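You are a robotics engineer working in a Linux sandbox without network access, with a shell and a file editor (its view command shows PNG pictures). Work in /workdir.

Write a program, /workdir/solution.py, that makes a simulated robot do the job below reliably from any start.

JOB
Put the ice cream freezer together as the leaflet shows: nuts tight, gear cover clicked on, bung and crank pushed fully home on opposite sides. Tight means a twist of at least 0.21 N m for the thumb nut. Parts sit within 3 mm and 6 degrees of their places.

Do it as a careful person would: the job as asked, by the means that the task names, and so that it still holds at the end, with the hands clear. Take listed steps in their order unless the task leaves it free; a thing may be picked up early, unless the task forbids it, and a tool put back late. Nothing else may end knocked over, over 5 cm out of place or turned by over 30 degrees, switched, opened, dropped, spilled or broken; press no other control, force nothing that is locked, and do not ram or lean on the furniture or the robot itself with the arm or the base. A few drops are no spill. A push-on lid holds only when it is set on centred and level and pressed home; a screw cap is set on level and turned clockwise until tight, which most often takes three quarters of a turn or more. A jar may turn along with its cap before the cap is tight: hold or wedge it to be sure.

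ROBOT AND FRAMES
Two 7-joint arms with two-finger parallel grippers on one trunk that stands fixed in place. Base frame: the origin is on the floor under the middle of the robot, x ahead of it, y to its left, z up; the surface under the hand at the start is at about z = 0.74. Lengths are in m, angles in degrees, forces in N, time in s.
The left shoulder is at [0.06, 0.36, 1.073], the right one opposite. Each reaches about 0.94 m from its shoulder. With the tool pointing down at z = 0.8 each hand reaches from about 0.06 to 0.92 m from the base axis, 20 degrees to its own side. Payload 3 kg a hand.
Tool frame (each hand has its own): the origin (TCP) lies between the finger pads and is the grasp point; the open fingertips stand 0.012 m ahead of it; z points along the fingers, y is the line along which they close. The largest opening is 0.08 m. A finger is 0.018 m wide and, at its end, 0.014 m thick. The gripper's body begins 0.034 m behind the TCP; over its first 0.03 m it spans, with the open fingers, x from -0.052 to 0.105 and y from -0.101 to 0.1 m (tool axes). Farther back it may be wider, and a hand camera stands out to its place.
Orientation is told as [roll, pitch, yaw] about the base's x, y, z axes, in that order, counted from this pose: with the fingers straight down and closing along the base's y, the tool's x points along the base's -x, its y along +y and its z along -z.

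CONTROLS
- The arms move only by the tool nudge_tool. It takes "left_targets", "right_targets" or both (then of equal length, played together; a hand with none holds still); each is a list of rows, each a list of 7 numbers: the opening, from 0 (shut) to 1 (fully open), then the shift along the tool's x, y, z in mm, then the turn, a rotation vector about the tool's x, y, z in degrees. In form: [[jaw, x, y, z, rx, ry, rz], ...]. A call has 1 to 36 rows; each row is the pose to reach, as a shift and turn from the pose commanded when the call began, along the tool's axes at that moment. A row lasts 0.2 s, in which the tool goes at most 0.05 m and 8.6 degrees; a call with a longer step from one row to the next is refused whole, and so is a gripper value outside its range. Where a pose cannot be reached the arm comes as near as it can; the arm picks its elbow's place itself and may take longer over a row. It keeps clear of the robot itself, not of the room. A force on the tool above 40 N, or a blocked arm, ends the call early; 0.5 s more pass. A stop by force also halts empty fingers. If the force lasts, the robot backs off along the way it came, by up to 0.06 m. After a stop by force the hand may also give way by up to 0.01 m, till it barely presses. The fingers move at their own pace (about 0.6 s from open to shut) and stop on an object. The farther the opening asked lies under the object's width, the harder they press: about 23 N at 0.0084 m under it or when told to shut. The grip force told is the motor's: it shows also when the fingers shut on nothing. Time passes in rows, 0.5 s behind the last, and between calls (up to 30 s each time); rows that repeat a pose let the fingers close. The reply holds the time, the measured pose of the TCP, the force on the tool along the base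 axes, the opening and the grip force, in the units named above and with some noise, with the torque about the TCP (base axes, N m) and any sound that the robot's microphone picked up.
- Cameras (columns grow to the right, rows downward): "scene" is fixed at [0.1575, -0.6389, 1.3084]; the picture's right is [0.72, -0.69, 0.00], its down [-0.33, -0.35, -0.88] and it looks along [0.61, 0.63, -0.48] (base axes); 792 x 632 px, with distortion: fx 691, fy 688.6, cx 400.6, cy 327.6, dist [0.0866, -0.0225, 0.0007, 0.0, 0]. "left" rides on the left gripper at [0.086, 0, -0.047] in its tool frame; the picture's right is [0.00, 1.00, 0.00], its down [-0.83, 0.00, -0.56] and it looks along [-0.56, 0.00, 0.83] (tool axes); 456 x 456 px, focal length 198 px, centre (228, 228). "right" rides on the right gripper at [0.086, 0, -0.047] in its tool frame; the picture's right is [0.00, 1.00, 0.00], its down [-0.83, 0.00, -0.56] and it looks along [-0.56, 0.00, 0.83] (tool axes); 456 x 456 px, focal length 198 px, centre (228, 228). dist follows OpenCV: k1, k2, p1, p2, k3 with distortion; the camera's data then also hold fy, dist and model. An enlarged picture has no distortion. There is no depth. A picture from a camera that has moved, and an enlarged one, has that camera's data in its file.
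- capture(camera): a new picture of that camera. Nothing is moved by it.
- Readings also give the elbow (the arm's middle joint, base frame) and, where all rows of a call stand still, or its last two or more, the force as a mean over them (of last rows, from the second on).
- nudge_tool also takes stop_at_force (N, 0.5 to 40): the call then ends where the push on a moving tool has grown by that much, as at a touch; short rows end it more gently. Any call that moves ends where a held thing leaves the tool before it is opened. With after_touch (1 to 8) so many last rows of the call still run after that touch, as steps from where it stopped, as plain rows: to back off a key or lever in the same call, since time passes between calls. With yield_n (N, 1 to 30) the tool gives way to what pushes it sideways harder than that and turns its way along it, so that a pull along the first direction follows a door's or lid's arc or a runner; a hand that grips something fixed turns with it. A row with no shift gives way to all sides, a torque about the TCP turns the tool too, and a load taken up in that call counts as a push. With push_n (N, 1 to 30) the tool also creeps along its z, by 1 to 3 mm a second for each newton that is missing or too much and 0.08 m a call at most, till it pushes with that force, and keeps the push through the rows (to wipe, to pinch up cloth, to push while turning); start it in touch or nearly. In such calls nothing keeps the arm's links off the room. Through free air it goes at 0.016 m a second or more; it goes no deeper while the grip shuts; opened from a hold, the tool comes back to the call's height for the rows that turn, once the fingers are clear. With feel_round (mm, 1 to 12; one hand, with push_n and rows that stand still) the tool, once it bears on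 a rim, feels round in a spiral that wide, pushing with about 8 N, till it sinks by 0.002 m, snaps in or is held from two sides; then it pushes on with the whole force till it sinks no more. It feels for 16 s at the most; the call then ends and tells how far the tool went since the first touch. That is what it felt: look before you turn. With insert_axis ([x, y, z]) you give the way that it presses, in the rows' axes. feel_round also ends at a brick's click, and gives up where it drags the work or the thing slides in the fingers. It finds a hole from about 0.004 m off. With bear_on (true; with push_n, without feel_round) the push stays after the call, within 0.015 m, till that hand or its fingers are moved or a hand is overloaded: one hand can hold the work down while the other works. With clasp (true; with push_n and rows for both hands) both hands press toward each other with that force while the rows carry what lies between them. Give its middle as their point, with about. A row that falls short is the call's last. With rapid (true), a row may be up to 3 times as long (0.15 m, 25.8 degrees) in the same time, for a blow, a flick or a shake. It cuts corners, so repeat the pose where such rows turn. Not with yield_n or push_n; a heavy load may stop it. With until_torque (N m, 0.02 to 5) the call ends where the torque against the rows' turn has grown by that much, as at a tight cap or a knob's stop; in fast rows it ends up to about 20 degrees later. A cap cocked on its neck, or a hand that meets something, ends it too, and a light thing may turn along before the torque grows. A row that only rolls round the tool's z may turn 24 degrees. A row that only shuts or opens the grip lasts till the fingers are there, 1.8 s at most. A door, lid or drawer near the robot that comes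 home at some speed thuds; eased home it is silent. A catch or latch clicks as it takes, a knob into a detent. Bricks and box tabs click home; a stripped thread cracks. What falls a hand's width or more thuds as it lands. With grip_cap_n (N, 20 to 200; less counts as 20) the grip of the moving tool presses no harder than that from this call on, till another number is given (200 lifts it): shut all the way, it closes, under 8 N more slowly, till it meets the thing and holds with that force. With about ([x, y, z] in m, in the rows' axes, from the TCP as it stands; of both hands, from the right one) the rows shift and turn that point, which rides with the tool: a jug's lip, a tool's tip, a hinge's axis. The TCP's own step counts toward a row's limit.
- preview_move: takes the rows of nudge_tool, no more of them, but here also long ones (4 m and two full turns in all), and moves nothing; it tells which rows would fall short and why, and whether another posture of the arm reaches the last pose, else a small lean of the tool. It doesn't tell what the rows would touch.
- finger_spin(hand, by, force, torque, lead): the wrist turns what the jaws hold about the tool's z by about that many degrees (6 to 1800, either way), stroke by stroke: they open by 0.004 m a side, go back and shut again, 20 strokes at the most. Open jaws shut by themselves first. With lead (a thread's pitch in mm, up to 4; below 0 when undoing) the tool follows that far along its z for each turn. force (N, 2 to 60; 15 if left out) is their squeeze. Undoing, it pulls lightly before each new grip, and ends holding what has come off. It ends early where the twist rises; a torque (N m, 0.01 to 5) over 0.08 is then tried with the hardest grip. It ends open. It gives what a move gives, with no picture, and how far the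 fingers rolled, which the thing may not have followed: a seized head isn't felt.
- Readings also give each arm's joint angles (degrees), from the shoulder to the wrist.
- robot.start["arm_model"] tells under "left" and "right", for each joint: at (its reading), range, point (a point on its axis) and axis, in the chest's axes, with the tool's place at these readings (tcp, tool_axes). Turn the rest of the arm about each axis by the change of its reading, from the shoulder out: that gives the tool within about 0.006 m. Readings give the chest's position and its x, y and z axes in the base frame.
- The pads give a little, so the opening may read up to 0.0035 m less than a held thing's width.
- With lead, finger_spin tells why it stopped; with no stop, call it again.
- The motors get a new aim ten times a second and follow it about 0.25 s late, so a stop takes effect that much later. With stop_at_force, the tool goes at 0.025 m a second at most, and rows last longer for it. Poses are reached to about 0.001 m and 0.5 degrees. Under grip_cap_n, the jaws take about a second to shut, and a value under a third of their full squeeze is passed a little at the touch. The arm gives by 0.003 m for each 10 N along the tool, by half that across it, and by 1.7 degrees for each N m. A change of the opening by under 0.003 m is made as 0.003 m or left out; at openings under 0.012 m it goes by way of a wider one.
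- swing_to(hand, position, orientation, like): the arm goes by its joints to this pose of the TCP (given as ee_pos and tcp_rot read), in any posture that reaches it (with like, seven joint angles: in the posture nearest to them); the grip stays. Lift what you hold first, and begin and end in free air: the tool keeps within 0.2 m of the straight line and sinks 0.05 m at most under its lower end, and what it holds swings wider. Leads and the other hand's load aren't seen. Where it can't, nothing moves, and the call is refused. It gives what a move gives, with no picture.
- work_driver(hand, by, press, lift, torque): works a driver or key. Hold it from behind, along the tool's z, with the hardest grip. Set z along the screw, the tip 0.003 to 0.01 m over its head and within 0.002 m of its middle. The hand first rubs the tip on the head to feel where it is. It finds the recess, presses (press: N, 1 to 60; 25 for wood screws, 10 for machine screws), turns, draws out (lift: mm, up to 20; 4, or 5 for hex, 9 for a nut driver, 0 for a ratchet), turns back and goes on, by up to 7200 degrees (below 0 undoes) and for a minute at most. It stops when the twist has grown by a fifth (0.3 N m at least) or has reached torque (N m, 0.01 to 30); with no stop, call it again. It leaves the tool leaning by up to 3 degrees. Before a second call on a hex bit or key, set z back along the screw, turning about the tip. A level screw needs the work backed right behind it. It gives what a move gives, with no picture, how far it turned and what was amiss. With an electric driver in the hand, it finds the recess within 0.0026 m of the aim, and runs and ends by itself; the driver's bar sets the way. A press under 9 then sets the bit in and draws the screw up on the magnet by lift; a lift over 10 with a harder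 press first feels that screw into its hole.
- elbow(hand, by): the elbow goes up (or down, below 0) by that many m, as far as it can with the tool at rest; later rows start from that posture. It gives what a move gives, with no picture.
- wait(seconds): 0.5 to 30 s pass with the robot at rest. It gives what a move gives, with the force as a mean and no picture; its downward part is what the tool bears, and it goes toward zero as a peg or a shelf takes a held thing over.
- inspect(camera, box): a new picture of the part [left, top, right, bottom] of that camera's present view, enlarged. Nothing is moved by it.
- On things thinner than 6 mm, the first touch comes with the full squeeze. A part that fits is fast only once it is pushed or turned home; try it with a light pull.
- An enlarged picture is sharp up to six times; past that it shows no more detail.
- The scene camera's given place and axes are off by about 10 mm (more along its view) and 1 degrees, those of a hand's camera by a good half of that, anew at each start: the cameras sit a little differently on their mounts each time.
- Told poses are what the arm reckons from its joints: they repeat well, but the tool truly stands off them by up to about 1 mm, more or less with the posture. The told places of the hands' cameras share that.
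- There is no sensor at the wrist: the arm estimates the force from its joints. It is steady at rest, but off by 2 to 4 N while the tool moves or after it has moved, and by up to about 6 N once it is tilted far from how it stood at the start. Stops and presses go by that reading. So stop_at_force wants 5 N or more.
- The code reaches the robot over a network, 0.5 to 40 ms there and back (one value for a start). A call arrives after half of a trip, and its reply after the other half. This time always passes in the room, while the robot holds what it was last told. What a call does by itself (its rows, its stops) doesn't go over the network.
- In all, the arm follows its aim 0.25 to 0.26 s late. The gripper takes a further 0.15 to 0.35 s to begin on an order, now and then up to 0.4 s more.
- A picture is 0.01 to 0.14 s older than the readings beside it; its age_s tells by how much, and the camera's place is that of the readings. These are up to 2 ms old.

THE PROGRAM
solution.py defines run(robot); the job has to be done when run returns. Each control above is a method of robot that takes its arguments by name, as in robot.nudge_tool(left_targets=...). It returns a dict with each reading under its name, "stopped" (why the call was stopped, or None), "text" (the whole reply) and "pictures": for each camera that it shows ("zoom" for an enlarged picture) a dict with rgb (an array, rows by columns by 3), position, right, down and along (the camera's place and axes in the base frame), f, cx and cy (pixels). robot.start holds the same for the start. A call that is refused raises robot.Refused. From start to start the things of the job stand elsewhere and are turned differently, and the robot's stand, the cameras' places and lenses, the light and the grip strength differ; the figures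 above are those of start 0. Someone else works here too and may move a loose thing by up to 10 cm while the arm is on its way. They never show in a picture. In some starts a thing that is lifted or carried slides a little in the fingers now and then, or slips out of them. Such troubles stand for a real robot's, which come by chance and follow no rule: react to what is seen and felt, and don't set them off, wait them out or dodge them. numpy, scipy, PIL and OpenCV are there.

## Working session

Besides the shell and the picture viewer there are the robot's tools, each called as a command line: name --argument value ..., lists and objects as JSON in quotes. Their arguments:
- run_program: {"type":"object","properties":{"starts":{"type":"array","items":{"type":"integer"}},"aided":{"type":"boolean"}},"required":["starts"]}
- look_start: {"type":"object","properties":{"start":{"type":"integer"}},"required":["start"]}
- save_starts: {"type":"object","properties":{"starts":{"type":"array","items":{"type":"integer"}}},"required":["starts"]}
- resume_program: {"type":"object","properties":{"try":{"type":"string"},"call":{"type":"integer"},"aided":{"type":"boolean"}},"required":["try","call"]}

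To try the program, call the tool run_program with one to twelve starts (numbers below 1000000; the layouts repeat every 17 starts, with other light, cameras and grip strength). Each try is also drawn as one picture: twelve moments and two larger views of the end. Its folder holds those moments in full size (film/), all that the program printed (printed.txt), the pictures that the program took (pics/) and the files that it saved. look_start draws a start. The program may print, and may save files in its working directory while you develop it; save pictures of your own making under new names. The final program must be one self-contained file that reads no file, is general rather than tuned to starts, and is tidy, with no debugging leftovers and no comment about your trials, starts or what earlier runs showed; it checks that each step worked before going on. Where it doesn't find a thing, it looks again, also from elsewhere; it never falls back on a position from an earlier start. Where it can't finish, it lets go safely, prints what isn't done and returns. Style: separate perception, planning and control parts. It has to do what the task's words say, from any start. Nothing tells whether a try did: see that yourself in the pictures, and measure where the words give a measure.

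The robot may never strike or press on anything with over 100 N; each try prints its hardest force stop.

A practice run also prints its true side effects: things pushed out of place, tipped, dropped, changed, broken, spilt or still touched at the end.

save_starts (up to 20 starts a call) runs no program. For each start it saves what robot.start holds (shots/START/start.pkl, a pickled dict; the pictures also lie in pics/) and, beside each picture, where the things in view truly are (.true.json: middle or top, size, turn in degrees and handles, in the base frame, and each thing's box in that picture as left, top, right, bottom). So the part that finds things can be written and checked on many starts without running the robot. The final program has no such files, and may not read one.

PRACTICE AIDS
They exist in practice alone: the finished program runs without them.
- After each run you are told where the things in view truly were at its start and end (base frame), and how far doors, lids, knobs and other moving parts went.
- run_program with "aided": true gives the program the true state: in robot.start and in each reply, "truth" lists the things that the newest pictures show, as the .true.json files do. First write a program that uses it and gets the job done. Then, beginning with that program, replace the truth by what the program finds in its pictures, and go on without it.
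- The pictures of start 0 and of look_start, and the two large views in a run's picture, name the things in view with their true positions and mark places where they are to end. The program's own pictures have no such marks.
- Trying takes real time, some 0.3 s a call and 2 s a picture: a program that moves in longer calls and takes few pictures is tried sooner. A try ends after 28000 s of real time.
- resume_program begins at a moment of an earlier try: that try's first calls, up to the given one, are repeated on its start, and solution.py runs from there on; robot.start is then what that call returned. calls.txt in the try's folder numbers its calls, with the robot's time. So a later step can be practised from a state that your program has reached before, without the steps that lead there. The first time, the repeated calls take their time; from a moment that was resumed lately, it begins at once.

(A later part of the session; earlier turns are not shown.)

View /tmp/a.png

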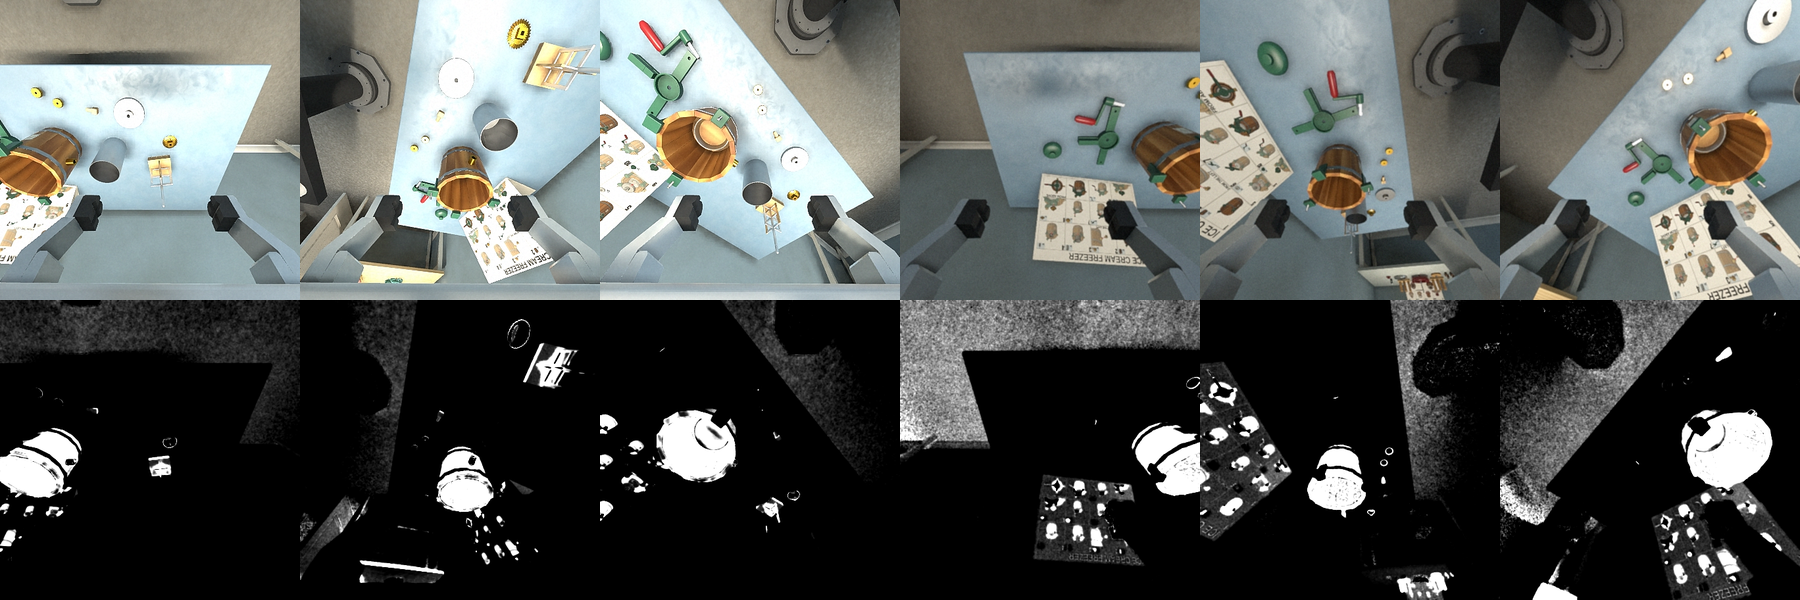

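```bash
cd /workdir/dev; wc -l p[0-9]_*.py; cat p3_perception.py
```

```text
   240 p1_geometry.py
   219 p2_parts.py
   707 p3_perception.py
   473 p4_planning.py
   134 p5_control.py
   306 p6_job.py
   488 p7_assembly.py
  2567 total


# ----------------------------------------------------------------------------
# Perception: finds the parts in the hand cameras' pictures by colour and edges
# ----------------------------------------------------------------------------

SIDES = ("left", "right")
TABLE = 0.74
TABLE_FRONT, FARTHEST, GRID_STEP = 0.52, 0.95, 4 * MM
TABLE_GRID = np.moveaxis(np.mgrid[TABLE_FRONT:1.1:GRID_STEP, -0.53:0.73:GRID_STEP], 0, -1)
CAMERA = pose((0.086, 0, -0.047), np.c_[Y, unit((-0.827, 0, -0.562)), unit((-0.562, 0, 0.827))])
CAMERA_SIZE, CAMERA_FOCAL = 456, 198.0
MOUNT_SPREAD = np.array([5 * MM] * 3 + [0.01] * 3)
ARM_SPREAD = 0.4 * MM
CHANCE = 0.3
COLOURS = ("wood", "brass", "green", "red", "steel", "dark")


def spread(xy=0.0, z=0.0, tilt=0.0, yaw=0.0):
    """How far a pose may be off, given in mm and degrees."""
    return np.r_[np.broadcast_to(xy, 2) * MM, z * MM, np.radians(np.broadcast_to(tilt, 2)), np.radians(yaw)] + 1e-6


def lattice(one_way, other_way, reach):
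    """Shifts along two directions, 2 mm apart."""
    ticks = np.arange(-reach, reach + MM, 2 * MM)
    return np.array([a * one_way + b * other_way for a in ticks for b in ticks])


def ramp(value, low, high):
    return np.clip((value - low) / (high - low), 0, 1)


def summits(evidence, count, least, spacing):
    """The places of the table's grid with the most evidence, at least that far apart."""
    found = []
    while len(found) < count and evidence.max() > least:
        found.append(TABLE_GRID[np.unravel_index(evidence.argmax(), evidence.shape)])
        evidence = evidence * (np.linalg.norm(TABLE_GRID - found[-1], axis=2) >= spacing)
    return found


@dataclass(eq=False)
class Thing:
    """A part and what is known of its place. It rests on its carrier: the table, a hand or a part.

    It looks the same after a turn by its period (0: any turn). Its mark is a patch of plain colour
    to search for. It usually lies in its rest; after a fall it may lie turned by one of its tumbles.
    The edges of a landmark help to place its carrier.
    """

    name: str
    shape: Shape
    period: float = 0
    mark: tuple = (0, 0, 0)
    mark_radius: float = 0
    mark_colour: str = ""
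    tumbles: tuple = ()
    rest: np.ndarray = field(default_factory=pose)
    landmark: bool = False
    carrier: object = None
    local: np.ndarray = None

    @property
    def known(self):
        return self.local is not None and getattr(self.carrier, "known", True)

    @property
    def pose(self):
        return self.local if self.carrier is None else self.carrier.pose @ self.local

    @property
    def position(self):
        return self.pose[:3, 3]

    @property
    def spot(self):
        """Where its mark is."""
        return apply(self.pose, np.array(self.mark) * MM)

    @property
    def outline(self):
        return apply(self.pose, np.vstack(self.shape.hulls()))

    @property
    def yaw(self):
        return heading(self.pose @ inverse(self.rest))

    @property
    def rests(self):
        corners = np.vstack(self.shape.hulls())
        return [self.rest] + [moved(turned, -apply(turned, corners)[:, 2].min() * Z) for turned in self.tumbles]

    @property
    def tumbled(self):
        """Whether it lies loose, but not in its usual rest on the table."""
        base = self.pose @ inverse(self.rest)
        return self.carrier is None and (lean(base) > 4 or abs(base[2, 3] - TABLE) > 3 * MM)

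    @property
    def holder(self):
        """The side of the hand that holds it, if any."""
        return getattr(self.carrier, "side", None)

    @property
    def kind(self):
        return self.name.split()[-1]

    def put(self, where, carrier=None):
        self.carrier = carrier
        self.local = where if carrier is None else inverse(carrier.pose) @ where

    def lying(self, x, y, yaw, rest=None):
        """Its pose on the table, with its mark at x, y."""
        rest = self.rest if rest is None else rest
        mark = apply(rest, np.array(self.mark) * MM)
        return flat(x, y, TABLE, yaw) @ shift(-mark[0], -mark[1]) @ rest


def make_things():
    def tipped(*angles, spins=(0,)):
        return tuple(turn(Y, angle) @ turn(Z, spin) for angle in angles for spin in spins)

    things = [
        Thing("tub", tub_shape(), 360, (0, 0, 120), 70, "wood"),
        Thing("frame", frame_shape(), 360, (0, 0, 12), 34, "green", tipped(176)),
        Thing("cover", cover_shape(), 0, (0, 0, 22), 30, "green", tipped(128, 180)),
        Thing("crank", crank_shape(), 360, (60, 0, -72), 12, "red", (turn(X, -90),), shift(z=12 * MM) @ turn(X, 90)),
        Thing("block", block_shape(), 90, (0, 0, 21), 42, "wood"),
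        Thing("dasher", dasher_shape(), 180, (0, 0, 66), 30, "wood", tipped(90, spins=range(0, 180, 30)), shift(z=4 * MM)),
        Thing("can", can_shape(), 0, (0, 0, 140), 40, "dark", tipped(90)),
        Thing("lid", lid_shape(), 0, (0, 0, 12), 46, "steel", tipped(155, 180)),
        Thing("gear", gear_shape(), 90, (0, 0, 8), 26, "brass", tipped(133, spins=(0, 45)) + tipped(180)),
        Thing("bung", bung_shape(), 360, (-4, 0, 16), 11, "wood", tipped(-90)),
        Thing("first nut", nut_shape(), 0, (0, 0, 13), 12, "brass", tipped(90, 180)),
        Thing("second nut", nut_shape(), 0, (0, 0, 13), 12, "brass", tipped(90, 180)),
    ]
    for name, side in (("first stud", 1), ("second stud", -1)):
        things.append(Thing(name, stud_shape(), landmark=True, carrier=things[0], local=shift(y=side * STUD_SPAN * MM)))
    return {thing.name: thing for thing in things}


@dataclass(eq=False)
class Stance:
    """Where the hands stood for some pictures, and how far the camera's arm was truly off."""

    side: str
    tools: dict
    gaps: dict
    offset: np.ndarray = field(default_factory=lambda: np.zeros(3))


class View:
    """One picture, with its colour and edge maps."""

    def __init__(self, picture, stance):
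        self.stance, self.side = stance, stance.side
        self.rgb = np.asarray(picture["rgb"])
        axes = Rotation.from_matrix(np.c_[picture["right"], picture["down"], picture["along"]]).as_matrix()
        self.told = pose(picture["position"], axes)
        self.focal, self.centre = picture["f"], np.array([picture["cx"], picture["cy"]]) - 0.5
        self.size = np.array(self.rgb.shape[1::-1])
        self.image = cv2.GaussianBlur(16 * np.sqrt(self.rgb.astype(np.float32) + 4), (0, 0), 0.8)
        self.noise = float(np.median(np.linalg.norm(self.image[::3, 2::3] - self.image[::3, :-2:3], axis=2))) / 2
        self.table_colour = None
        self._colours, self._edges, self._reduced = None, None, {}

    def reduced(self, factor):
        """The same picture with fewer pixels."""
        if factor <= 1:
            return self
        if factor not in self._reduced:
            size = self.size // factor
            rgb = cv2.resize(self.rgb[:size[1] * factor, :size[0] * factor], size, interpolation=cv2.INTER_AREA)
            cx, cy = (self.centre + 0.5) / factor
            right, down, along, position = self.told[:3].T
            view = View(dict(rgb=rgb, right=right, down=down, along=along, position=position,
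                             f=self.focal / factor, cx=cx, cy=cy), self.stance)
            view.table_colour, view.noise = self.table_colour, self.noise
            self._reduced[factor] = view
        return self._reduced[factor]

    def logs(self):
        """Red against green, blue against green, and brightness."""
        v = np.log(cv2.GaussianBlur(self.rgb.astype(np.float32), (0, 0), 0.7) + 6)
        return np.dstack([v[..., 0] - v[..., 1], v[..., 2] - v[..., 1], v.max(2)])

    def colour(self, name):
        if self._colours is None:
            logs = self.logs()
            a, b = logs[..., 0] - self.table_colour[0], logs[..., 1] - self.table_colour[1]
            bare = (abs(a) < 0.04) & (abs(b) < 0.04)
            light = logs[..., 2] - (np.median(logs[..., 2][bare]) if bare.mean() > 0.05 else self.table_colour[2])
            red = ramp(a + b, 0.3, 0.55)
            grey = ramp(a - b, 0.04, 0.1) * (1 - ramp(a - b, 0.3, 0.45)) * ramp(a, -0.04, 0.0)
            maps = {
                "wood": ramp(a, 0.08, 0.16) * ramp(-b, 0.1, 0.2) * (1 - ramp(-a - b, 0.25, 0.45)) * (1 - red),
                "brass": ramp(a, -0.02, 0.06) * ramp(-b, 0.15, 0.3) * ramp(-a - b, 0.08, 0.22),
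                "green": ramp(-a, 0.02, 0.12) * ramp(-b, 0.05, 0.13),
                "red": red,
                "steel": grey * ramp(light, -0.45, -0.15),
                "dark": grey * ramp(-light, 0.1, 0.45),
            }
            maps["brass"] = np.maximum(maps["brass"], 0.5 * ramp(self.rgb[..., :2].min(2), 235, 250))
            self._colours = {key: (255 * value).astype(np.uint8) for key, value in maps.items()}
        return self._colours[name]

    def edge_maps(self):
        """How strong an edge runs near each pixel, for eight directions of its normal."""
        if self._edges is None:
            gx, gy = (cv2.Sobel(self.image, cv2.CV_32F, i, 1 - i, scale=1 / 8) for i in (1, 0))
            xx, xy, yy = (gx * gx).sum(2), (gx * gy).sum(2), (gy * gy).sum(2)
            angles = np.arange(8) * np.pi / 8
            along = [np.sqrt(np.maximum(c * c * xx + 2 * c * s * xy + s * s * yy, 0))
                     for c, s in zip(np.cos(angles), np.sin(angles))]
            maps = [np.sqrt(ramp(along[k] - along[k - 4], 1.5 * self.noise, 1.5 * self.noise + 14)) for k in range(8)]
            self._edges = np.array([cv2.GaussianBlur(255 * m, (0, 0), 1.2) for m in maps]).astype(np.uint8)
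        return self._edges

    def pixels(self, local):
        return local[..., :2] / np.maximum(local[..., 2:], 1e-3) * self.focal + self.centre

    def inside(self, uv, margin=3):
        return ((uv >= margin) & (uv < self.size - 1 - margin)).all(-1)

    def lookup(self, uv):
        at = np.clip(np.rint(uv), 0, self.size - 1).astype(int)
        return at[..., 1], at[..., 0]


@dataclass
class Edges:
    """The edges of one part as measured in one picture."""

    thing: Thing
    view: View
    points: np.ndarray
    pixels: np.ndarray
    normals: np.ndarray
    found: np.ndarray
    scale: float


class Scene:
    """What is known of all parts and of the cameras' true places on the hands."""

    def __init__(self):
        self.things = make_things()
        self.mounts = {side: np.zeros(6) for side in SIDES}
        self.table_colours = {}

    def __getitem__(self, name):
        return self.things[name]

    def known(self, but=()):
        return [thing for thing in self.things.values() if thing.known and thing not in but]

    def pieces(self, thing):
        """The part and what it carries, each with its pose in the part's frame."""
        carried = {other: other.local for other in self.things.values() if other.carrier is thing}
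        return {thing: np.eye(4), **carried}

    def view(self, picture, stance):
        view = View(picture, stance)
        if view.side not in self.table_colours:
            grid = np.mgrid[0.55:0.9:0.005, -0.5:0.7:0.005].reshape(2, -1).T
            uv = self.project(view, np.c_[grid, np.full(len(grid), TABLE)])
            samples = view.logs()[view.lookup(uv[view.inside(uv) & (uv[:, 1] < 0.6 * view.size[1])])]
            self.table_colours[view.side] = np.median(samples, axis=0)
        view.table_colour = self.table_colours[view.side]
        return view

    def camera(self, view):
        return moved(view.told @ twist(self.mounts[view.side]), view.stance.offset)

    def project(self, view, points):
        return view.pixels(apply(inverse(self.camera(view)), points))

    def tool(self, view, side):
        tool = view.stance.tools[side]
        return moved(tool, view.stance.offset) if side == view.side else tool

    def pose_in(self, view, thing):
        return self.tool(view, thing.holder) @ thing.local if thing.holder else thing.pose

    def solids(self, view, but=()):
        found = [(thing.shape, self.pose_in(view, thing)) for thing in self.known(but)]
        for side in SIDES:
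            found.append((hand_shape(round(view.stance.gaps[side], 3), side != view.side), self.tool(view, side)))
        return found

    def visible(self, view, thing, where, points):
        """Which of the part's points show in the picture when it stands there."""
        eye, world = self.camera(view)[:3, 3], apply(where, points)
        seen = view.inside(self.project(view, world))
        pieces = self.pieces(thing)
        for shape, at in [(piece.shape, where @ local) for piece, local in pieces.items()] + self.solids(view, pieces):
            if seen.any():
                back = inverse(at)
                seen[seen] = ~shape.hides(apply(back, world[seen]), apply(back, eye))
        return seen

    def edge_points(self, view, thing, where):
        eye, found = self.camera(view)[:3, 3], []
        for piece, local in self.pieces(thing).items():
            if piece is thing or piece.landmark:
                points, tangents = piece.shape.edges(apply(inverse(where @ local), eye))
                found.append((apply(local, points), tangents @ local[:3, :3].T))
        points, tangents = map(np.vstack, zip(*found))
        seen = self.visible(view, thing, where, points)
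        return points[seen], tangents[seen]

    def face_points(self, view, thing, where):
        points, normals, colours = thing.shape.skin()
        toward = unit(apply(inverse(where), self.camera(view)[:3, 3]) - points)
        facing = np.random.RandomState(0).permutation(np.flatnonzero((toward * normals).sum(1) > 0.3))
        chosen = np.concatenate([facing[colours[facing] == name][:150] for name in COLOURS])
        chosen = chosen[self.visible(view, thing, where, points[chosen])]
        return points[chosen], colours[chosen]

    def normals(self, view, where, points, tangents):
        uv = self.project(view, apply(where, points))
        along = unit(self.project(view, apply(where, points + 0.1 * MM * tangents)) - uv)
        return uv, np.c_[-along[:, 1], along[:, 0]]

    def scale(self, view, point):
        """Pixels to the metre at that point."""
        return view.focal / max(apply(inverse(self.camera(view)), point)[2], 0.02)

    # Searching

    def uncovered(self, view, thing):
        """Where in the picture no other part and no hand is."""
        free = np.ones(view.rgb.shape[:2], np.uint8)
        for shape, at in self.solids(view, but=[thing]):
            for corners in shape.hulls():
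                local = apply(inverse(self.camera(view)) @ at, corners)
                if (local[:, 2] > 0.01).sum() > 2:
                    cv2.fillConvexPoly(free, cv2.convexHull(view.pixels(local[local[:, 2] > 0.01]).astype(np.int32)), 0)
        return free

    def table_map(self, thing, views, height, cue):
        """The mean of a cue from the pictures at each point of the table's grid, at that height."""
< truncated lines 353-452 >
...lock.position[:2]), block)
            self.fit({dasher: spread(xy=1, yaw=10)}, views, (3, 2, 1))
            if self.agreement(dasher, views)[0] < 0.35:
                dasher.put(None)
        return dasher.known

    def identify(self, thing, views, place):
        """Finds out from close pictures whether and how the part lies near that place."""
        found, (centre, radius) = [], thing.shape.ball()
        reach = 0.5 * (radius + np.linalg.norm(centre - np.array(thing.mark) * MM))
        for rest in thing.rests:
            thing.put(self.search_near(thing, views, place, reach, rest))
            self.fit({thing: spread(xy=10, z=6, tilt=8, yaw=15)}, views, (4, 3, 2, 1.5, 1, 0.7))
            hits, count = self.edge_hits(thing, views)
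            sunk = ramp(TABLE - thing.outline[:, 2].min(), 2 * MM, 5 * MM)
            found.append(((1 - sunk) * hits - 0.55 * count, thing.pose))
        thing.put(max(found, key=lambda option: option[0])[1])
        if not thing.tumbled:
            thing.put(thing.lying(*thing.spot[:2], thing.yaw))
        if not self.shows(thing, views):
            thing.put(None)
        return thing.known

    def confirm(self, thing, views, reach=8 * MM, angle=12):
        """Measures a part on the table anew; tells whether it still lies about where it was."""
        before, rest = thing.pose, moved(thing.pose, -TABLE * Z)
        yaws = np.arange(-angle, angle + 1, 4) if thing.period or thing.tumbled else [0]
        place, yaw = self.best_near(thing, views, thing.spot[:2], reach, yaws, rest)
        thing.put(thing.lying(*place, yaw, rest), thing.carrier)
        self.fit({thing: self.on_table(thing)}, views, (4, 2.5, 1.5, 0.8), arm_spread=1e-6)
        if not self.shows(thing, views):
            thing.put(before, thing.carrier)
            return False
        return True

    def track(self, thing, views, freedom, turns=(), offsets=np.zeros((1, 3)), enough=0.85):
        """Measures a part near its pose; tells whether it shows there.

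        Where too few of its edges fit, the best of these other poses and shifts take over if they fit clearly better.
        """
        def refit(where):
            thing.put(where, thing.carrier)
            self.fit({thing: freedom}, views, (3, 2, 1, 0.6), arm_spread=1e-6)
            hits, count = self.edge_hits(thing, views)
            return hits - CHANCE * count, hits > enough * count > 0, thing.pose

        before = thing.pose
        support, sure, best = refit(before)
        if turns and not sure:
            support = 1.12 * max(support, 0) + 3
            scores = np.array([self.match(thing, views, where, offsets) for where in turns])
            for i in np.argsort(-scores.max(1))[:3]:
                other, sure, where = refit(moved(turns[i], offsets[scores[i].argmax()]))
                if other > support:
                    support, best = other, where
        thing.put(best, thing.carrier)
        if not self.shows(thing, views):
            thing.put(before, thing.carrier)
            return False
        return True

    def track_tub(self, views, reach):
        """Measures the tub, which may have slid that far."""
        tub = self["tub"]
        tub.put(tub.lying(*tub.position[:2], tub.yaw))
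        if not reach:
            return self.track(tub, views, spread(xy=1.5, z=1, tilt=0.3, yaw=0.7))
        turns = [tub.pose @ turn(Z, angle) for angle in np.linspace(-500, 500, 9) * reach]
        freedom = spread(xy=3, z=1, tilt=0.3, yaw=2)
        return self.track(tub, views, freedom, turns, lattice(X, Y, reach), 0.8) and self.agreement(tub, views)[0] > 0.58

    def track_load(self, thing, views):
        """Measures how a part sits between the fingers, where it may have slid or swung."""
        tool = thing.carrier.pose
        turns = [tool @ turn(Y, angle) @ thing.local for angle in range(-30, 31, 6)]
        freedom = spread(xy=(1.5, 0.5), z=1.0, tilt=(1.0, 3.0), yaw=2.0)
        return self.track(thing, views, freedom, turns, lattice(tool[:3, 0], tool[:3, 2], 12 * MM))

    def track_fitted(self, thing, views, way=None):
        """Measures a part on the tub: across its seat and, if its way in is given, along that."""
        freedom = spread(xy=1.5, z=0.3, yaw=3 if thing.period else 0)
        if way is None:
            return self.track(thing, views, freedom)
        freedom[:3] += 2 * MM * abs(way)
        turns = [thing.pose @ turn(Z, angle) for angle in (range(-42, 45, 6) if 0 < thing.period < 360 else [0])]
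        across = lattice(*np.linalg.svd([way])[2][1:], 2 * MM)
        return self.track(thing, views, freedom, turns, np.vstack([across + depth * MM * way for depth in np.arange(-30, 3, 1.5)]))

    def shows(self, thing, views):
        edges, colour = self.agreement(thing, views)
        return edges > 0.65 or (edges > 0.5 and colour > 0.3)

    def best_views(self, views, point, count):
        showing = [view for view in views if view.inside(self.project(view, point), 12)]
        return sorted(showing, key=lambda view: -self.scale(view, point))[:count]

    @staticmethod
    def on_table(thing):
        return spread(xy=10, yaw=15 if thing.period or thing.tumbled else 0)

    # Fitting

    def measure(self, view, thing, reach):
        """Finds the part's edges in the picture, at most this many mm from where they are expected."""
        where = self.pose_in(view, thing)
        points, tangents = self.edge_points(view, thing, where)
        if len(points) < 6:
            return None
        uv, normals = self.normals(view, where, points, tangents)
        scale = self.scale(view, apply(where, points.mean(0)))
        span = int(max(2, reach * MM * scale)) + 1
        steps = np.arange(-span - 1, span + 2)
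        profile = 0
        for aside in range(-2, 3):
            at = uv[:, None] + steps[None, :, None] * normals[:, None] + aside * normals[:, None, ::-1] * (1, -1)
            profile = profile + cv2.remap(view.image, at.astype(np.float32), None, cv2.INTER_LINEAR,
                                          borderMode=cv2.BORDER_REPLICATE) / 5
        slope, steps = np.linalg.norm(profile[:, 2:] - profile[:, :-2], axis=2) / 2, steps[2:-2]
        before, here, after = slope[:, :-2], slope[:, 1:-1], slope[:, 2:]
        peak = (here > before) & (here >= after) & (here > 0.7 + 1.5 * view.noise)
        merit = peak * np.sqrt(here) * np.exp(-0.5 * (steps / (0.6 * span)) ** 2)
        at = np.arange(len(points)), merit.argmax(1)
        fine = np.clip(0.5 * (before[at] - after[at]) / (before[at] - 2 * here[at] + after[at] - 1e-6), -0.5, 0.5)
        return Edges(thing, view, points, uv + (steps[at[1]] + fine)[:, None] * normals, normals, merit[at] > 0, scale)

    def misses(self, edges):
        """How far the model's edges lie from the measured ones, in m."""
        world = apply(self.pose_in(edges.view, edges.thing), edges.points)
        return ((self.project(edges.view, world) - edges.pixels) * edges.normals).sum(1) / edges.scale

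    def fit(self, spreads, views, reaches, calibrate=False, arm_spread=ARM_SPREAD):
        """Moves the parts, within their spreads, onto their edges in the pictures.

        A held part moves in its hand's frame. With calibrate, the cameras' mounts are fitted too.
        """
        things, stances = list(spreads), list(dict.fromkeys(view.stance for view in views))
        columns = {thing: 12 + 6 * i + np.arange(6) for i, thing in enumerate(things)}
        columns.update({stance: 12 + 6 * len(things) + 3 * i + np.arange(3) for i, stance in enumerate(stances)})
        columns.update({side: 6 * i + np.arange(6) for i, side in enumerate(SIDES)})
        mount_spread = MOUNT_SPREAD if calibrate else [1e-7] * 6
        prior = np.diag(np.concatenate([mount_spread, mount_spread, *spreads.values(), [arm_spread] * 3 * len(stances)]) ** -2.0)
        gone = np.concatenate([np.zeros(12 + 6 * len(things))] + [stance.offset for stance in stances])
        for reach in reaches:
            measured = [edges for view in views for thing in things if (edges := self.measure(view, thing, reach))]
            for loosening in (3.0, 1.5, 1.0):
                weight, pull = prior.copy(), -prior @ gone
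                for edges in measured:
                    used, jacobian = self.jacobian(edges, columns)
                    miss = self.misses(edges)
                    grain = max(0.15 * MM, 0.4 / edges.scale)
                    trust = edges.found / (1 + (miss / loosening / max(1.5 * grain, reach * MM / 3)) ** 2) ** 2
                    trust /= grain ** 2 * (2 + len(miss) / 30)
                    weight[np.ix_(used, used)] += jacobian.T @ (jacobian * trust[:, None])
                    pull[used] -= jacobian.T @ (trust * miss)
                step = np.linalg.solve(weight, pull)
                gone += step
                for side in SIDES:
                    self.mounts[side] = self.mounts[side] + calibrate * step[columns[side]]
                for stance in stances:
                    stance.offset = stance.offset + step[columns[stance]]
                for thing in things:
                    if thing.holder:
                        thing.local = twist(step[columns[thing]]) @ thing.local
                    else:
                        at = pose(thing.position)
                        thing.put(at @ twist(step[columns[thing]]) @ inverse(at) @ thing.pose, thing.carrier)

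    def jacobian(self, edges, columns):
        view, thing = edges.view, edges.thing
        camera, where = self.camera(view), self.pose_in(view, thing)
        world = apply(where, edges.points)
        local = apply(inverse(camera), world)
        across = np.c_[edges.normals, -(edges.normals * local[:, :2]).sum(1) / local[:, 2]]
        across *= view.focal / local[:, 2:] / edges.scale
        way = across @ camera[:3, :3].T
        pivot = self.tool(view, thing.holder) if thing.holder else pose(where[:3, 3])
        jacobian = np.c_[way @ pivot[:3, :3], np.cross(world - pivot[:3, 3], way) @ pivot[:3, :3],
                         -across, -np.cross(local, across), -way * (thing.holder != view.side)]
        return np.r_[columns[thing], columns[view.side], columns[view.stance]], jacobian

    def edge_hits(self, thing, views):
        """How many points of the part's edges the pictures bear out, and how many show; far ones count less."""
        hits = count = 0.0
        for view in views:
            if edges := self.measure(view, thing, 1.0):
                near = abs(self.misses(edges)) < max(0.6 * MM, 0.9 / edges.scale)
                weight = min(edges.scale / 2000, 1)
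                hits, count = hits + weight * (edges.found & near).sum(), count + weight * len(near)
        return hits, count

    def face_hits(self, thing, views):
        """The same for the colours of its faces."""
        hits = count = 0.0
        for view in views:
            where = self.pose_in(view, thing)
            faces, colours = self.face_points(view, thing, where)
            rows, columns = view.lookup(self.project(view, apply(where, faces)))
            weight = min(self.scale(view, apply(where, thing.shape.ball()[0])) / 2000, 1)
            hits += weight * sum(view.colour(name)[row, column] / 255 for name, row, column in zip(colours, rows, columns))
            count += weight * len(faces)
        return hits, count

    def agreement(self, thing, views):
        """The shares of the part's edges and of its faces that the pictures bear out."""
        return tuple(hits / (count + 2.5) for hits, count in (self.edge_hits(thing, views), self.face_hits(thing, views)))

    def align(self, things, views):
        """Shifts each stance till its pictures fit the parts best."""
        offsets = lattice(X, Y, 10 * MM)
        for stance in dict.fromkeys(view.stance for view in views):
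            own = [view for view in views if view.stance is stance]
            scores = sum(self.match(thing, own, thing.pose, offsets) for thing in things)
            stance.offset = stance.offset - offsets[scores.argmax()]

    def calibrate(self, things, views):
        """Learns where the cameras truly sit from parts seen in several stances; tells whether all pictures agree."""
        spreads = {thing: self.on_table(thing) for thing in things}
        for _ in range(3):
            self.align(things, views)
            self.fit(spreads, views, (3, 2, 1), arm_spread=5 * MM)
            self.fit(spreads, views, (2, 2, 2, 1, 1, 0.7), calibrate=True)
            counts = [np.sum([self.edge_hits(thing, [view]) for thing in things], axis=0) for view in views]
            if all(hits >= 0.58 * count for hits, count in counts):
                return True
        return False

    def find_tub(self, views):
        """Finds the tub and a first guess of the cameras' mounts; tells whether it was found."""
        tub = self["tub"]
        tub.put(None)
        for place in self.seeds(tub, views, 3):
            self.mounts = {side: np.zeros(6) for side in SIDES}
            for view in views:
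                view.stance.offset = np.zeros(3)
            if not (showing := self.best_views(views, np.r_[place, TABLE + 0.12], 12)):
                continue
            stances = {view.stance: [other for other in showing if other.stance is view.stance] for view in showing}
            poses = [self.search_near(tub, group[:1], place) for group in stances.values()]
            yaws = np.array([heading(where) for where in poses])
            agreeing = abs(wrap(yaws[:, None] - yaws)) < 10
            yaw = yaws[agreeing.sum(1).argmax()]
            places = np.array([self.best_near(tub, group[:1], place, 30 * MM, [yaw])[0] for group in stances.values()])
            tub.put(flat(*np.median(places, axis=0), TABLE, yaw))
            for stance, seen_at in zip(stances, places):
                stance.offset = np.r_[tub.position[:2] - seen_at, 0]
            spreads = {tub: self.on_table(tub)}
            self.fit(spreads, showing, (6, 4, 3, 2), arm_spread=10 * MM)
            self.count_staves(showing)
            self.fit(spreads, showing, (3, 2, 1), calibrate=True)
            if min(self.agreement(tub, showing)) >= 0.4:
                return True
            tub.put(None)
        return False


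def box_round(points, margin=8 * MM):
    """The square of a hand camera's view that holds these points (in its frame); None if none shows."""
    points = points[points[:, 2] > 0.03]
    uv = points[:, :2] / points[:, 2:] * CAMERA_FOCAL + CAMERA_SIZE / 2
    if not ((uv > 0) & (uv < CAMERA_SIZE)).all(1).any():
        return None
    low, high = np.clip(uv.min(0), 0, CAMERA_SIZE), np.clip(uv.max(0), 0, CAMERA_SIZE)
    half = int(np.clip((high - low).max() / 2 + CAMERA_FOCAL * margin / points[:, 2].mean(), CAMERA_SIZE / 12, CAMERA_SIZE / 2))
    middle = np.clip(np.rint((low + high) / 2), half, CAMERA_SIZE - half)
    return [*(middle - half), *(middle + half)]
```

```bash
cd /workdir/dev; sed -n 350,456p p3_perception.py
```

```text
        return total / (weight + 0.3)

    def seeds(self, thing, views, count):
        """The places on the table that best show the colour of the part's mark."""
        height, radius = apply(thing.rest, np.array(thing.mark) * MM)[2], thing.mark_radius * MM / GRID_STEP
        colour = self.table_map(thing, views, height, lambda view, _: view.colour(thing.mark_colour) / 255)
        blob = cv2.GaussianBlur(colour, (0, 0), 0.6 * radius) - 0.5 * cv2.GaussianBlur(colour, (0, 0), 1.6 * radius)
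        return summits(blob, count, 0.05, max(thing.mark_radius, 18) * MM)

    def suspects(self, thing, views, near):
        """The places where a lost part is likeliest to lie: there crisp edges run all ways that no other part explains."""
        def corners(view, free):
            crisp = ramp(view.edge_maps() / 255, 0.6, 0.85) * cv2.erode(free, np.ones((9, 9), np.uint8))
            near_by = np.array([cv2.GaussianBlur(edges, (0, 0), 0.4 * thing.mark_radius) for edges in crisp])
            return np.minimum(near_by[:4], near_by[4:]).mean(0)

        radius = thing.mark_radius * MM
        evidence = self.table_map(thing, views, radius / 2, corners) * (TABLE_GRID[..., 0] < FARTHEST)
        evidence = cv2.GaussianBlur(evidence, (0, 0), 0.8 * radius / GRID_STEP, borderType=cv2.BORDER_CONSTANT)
        nearness = 1 / (1 + (np.linalg.norm(TABLE_GRID - near, axis=2) / 0.3) ** 2)
        return summits(evidence * nearness, 2, 0.003, thing.shape.ball()[1] + 0.02)

    def match(self, thing, views, where, offsets):
        """How well edges and colours fit the part there, for each of the shifts."""
        total, weight = np.zeros(len(offsets)), 0.0
        for view in views:
            view = view.reduced(round(self.scale(view, apply(where, thing.shape.ball()[0])) / 900))
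            points, tangents = self.edge_points(view, thing, where)
            if len(points) < 12:
                continue
            normals = self.normals(view, where, points, tangents)[1]
            bins = np.rint(np.arctan2(normals[:, 1], normals[:, 0]) * 8 / np.pi).astype(int) % 8
            rows, columns = view.lookup(self.project(view, apply(where, points) + offsets[:, None]))
            score = view.edge_maps()[bins, rows, columns].mean(1) / 255
            faces, colours = self.face_points(view, thing, where)
            rows, columns = view.lookup(self.project(view, apply(where, faces) + offsets[:, None]))
            for name in set(colours):
                chosen = colours == name
                score += 0.5 * view.colour(name)[rows[:, chosen], columns[:, chosen]].sum(1) / 255 / len(faces)
            share = len(points) * min(self.scale(view, where[:3, 3]), 1500)
            total, weight = total + share * score, weight + share
        return total / (weight + 1e-9)

    def best_near(self, thing, views, place, reach, yaws, rest=None):
        """The best place and yaw on the table for the part, with its mark within reach of that place."""
        ticks = np.linspace(-reach, reach, 2 * int(np.clip(reach / (2.5 * MM), 2, 20)) + 1)
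        offsets = np.array([(x, y, 0) for x in ticks for y in ticks])
        scores = np.array([self.match(thing, views, thing.lying(*place, yaw, rest), offsets) for yaw in yaws])
        i, k = np.unravel_index(scores.argmax(), scores.shape)
        return place + offsets[k, :2], yaws[i]

    def search_near(self, thing, views, place, reach=10 * MM, rest=None):
        period = thing.period if rest is None or abs(rest[2, 2]) > 0.99 else 360
        reach = max(0.5 * thing.mark_radius * MM, reach)
        place, yaw = self.best_near(thing, views, place, reach, np.arange(0, period or 1, 10), rest)
        place, yaw = self.best_near(thing, views, place, 6 * MM, yaw + np.arange(-6, 7, 2) if period else [0], rest)
        return thing.lying(*place, yaw, rest)

    def find(self, thing, views, last_seen=None):
        """Searches the whole table for the part, first round where it was last seen; tells whether it was found."""
        thing.put(None)
        best, best_score, places = None, 0.0, self.seeds(thing, views, 4)
        if last_seen is not None:
            showing = self.best_views(views, last_seen[:3, 3], 3)
            places.insert(0, self.best_near(thing, showing, last_seen[:2, 3], 0.11, [heading(last_seen)])[0])
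        for place in places:
            where = self.search_near(thing, self.best_views(views, np.r_[place, TABLE], 3), place)
            thing.put(where)
            self.fit({thing: self.on_table(thing)}, views, (3, 2, 1))
            if thing.name == "tub":
                self.count_staves(views)
                self.fit({thing: self.on_table(thing)}, views, (3, 2, 1))
            edges, colour = self.agreement(thing, views)
            if edges > 0.4 and colour > 0.4 and edges + 0.5 * colour > best_score:
                best, best_score = thing.pose, edges + 0.5 * colour
            thing.put(None)
            if best_score > 1.0:
                break
        thing.put(best)
        return thing.known

    def count_staves(self, views):
        """Turns the tub by whole staves till its lugs and its spout fit best."""
        tub = self["tub"]
        turns = [tub.pose @ turn(Z, 22.5 * k) for k in range(16)]
        tub.put(max(turns, key=lambda where: self.match(tub, views, where, np.zeros((1, 3)))[0]))

    def find_dasher(self, views):
        """Looks for the dasher upright in its block."""
        dasher, block = self["dasher"], self["block"]
        dasher.put(None)
        if block.known:
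            views = self.best_views(views, block.position + 0.1 * Z, 3)
            dasher.put(self.search_near(dasher, views, block.position[:2]), block)
            self.fit({dasher: spread(xy=1, yaw=10)}, views, (3, 2, 1))
            if self.agreement(dasher, views)[0] < 0.35:
                dasher.put(None)
        return dasher.known

    def identify(self, thing, views, place):
        """Finds out from close pictures whether and how the part lies near that place."""
        found, (centre, radius) = [], thing.shape.ball()
        reach = 0.5 * (radius + np.linalg.norm(centre - np.array(thing.mark) * MM))
        for rest in thing.rests:
            thing.put(self.search_near(thing, views, place, reach, rest))
            self.fit({thing: spread(xy=10, z=6, tilt=8, yaw=15)}, views, (4, 3, 2, 1.5, 1, 0.7))
            hits, count = self.edge_hits(thing, views)
```

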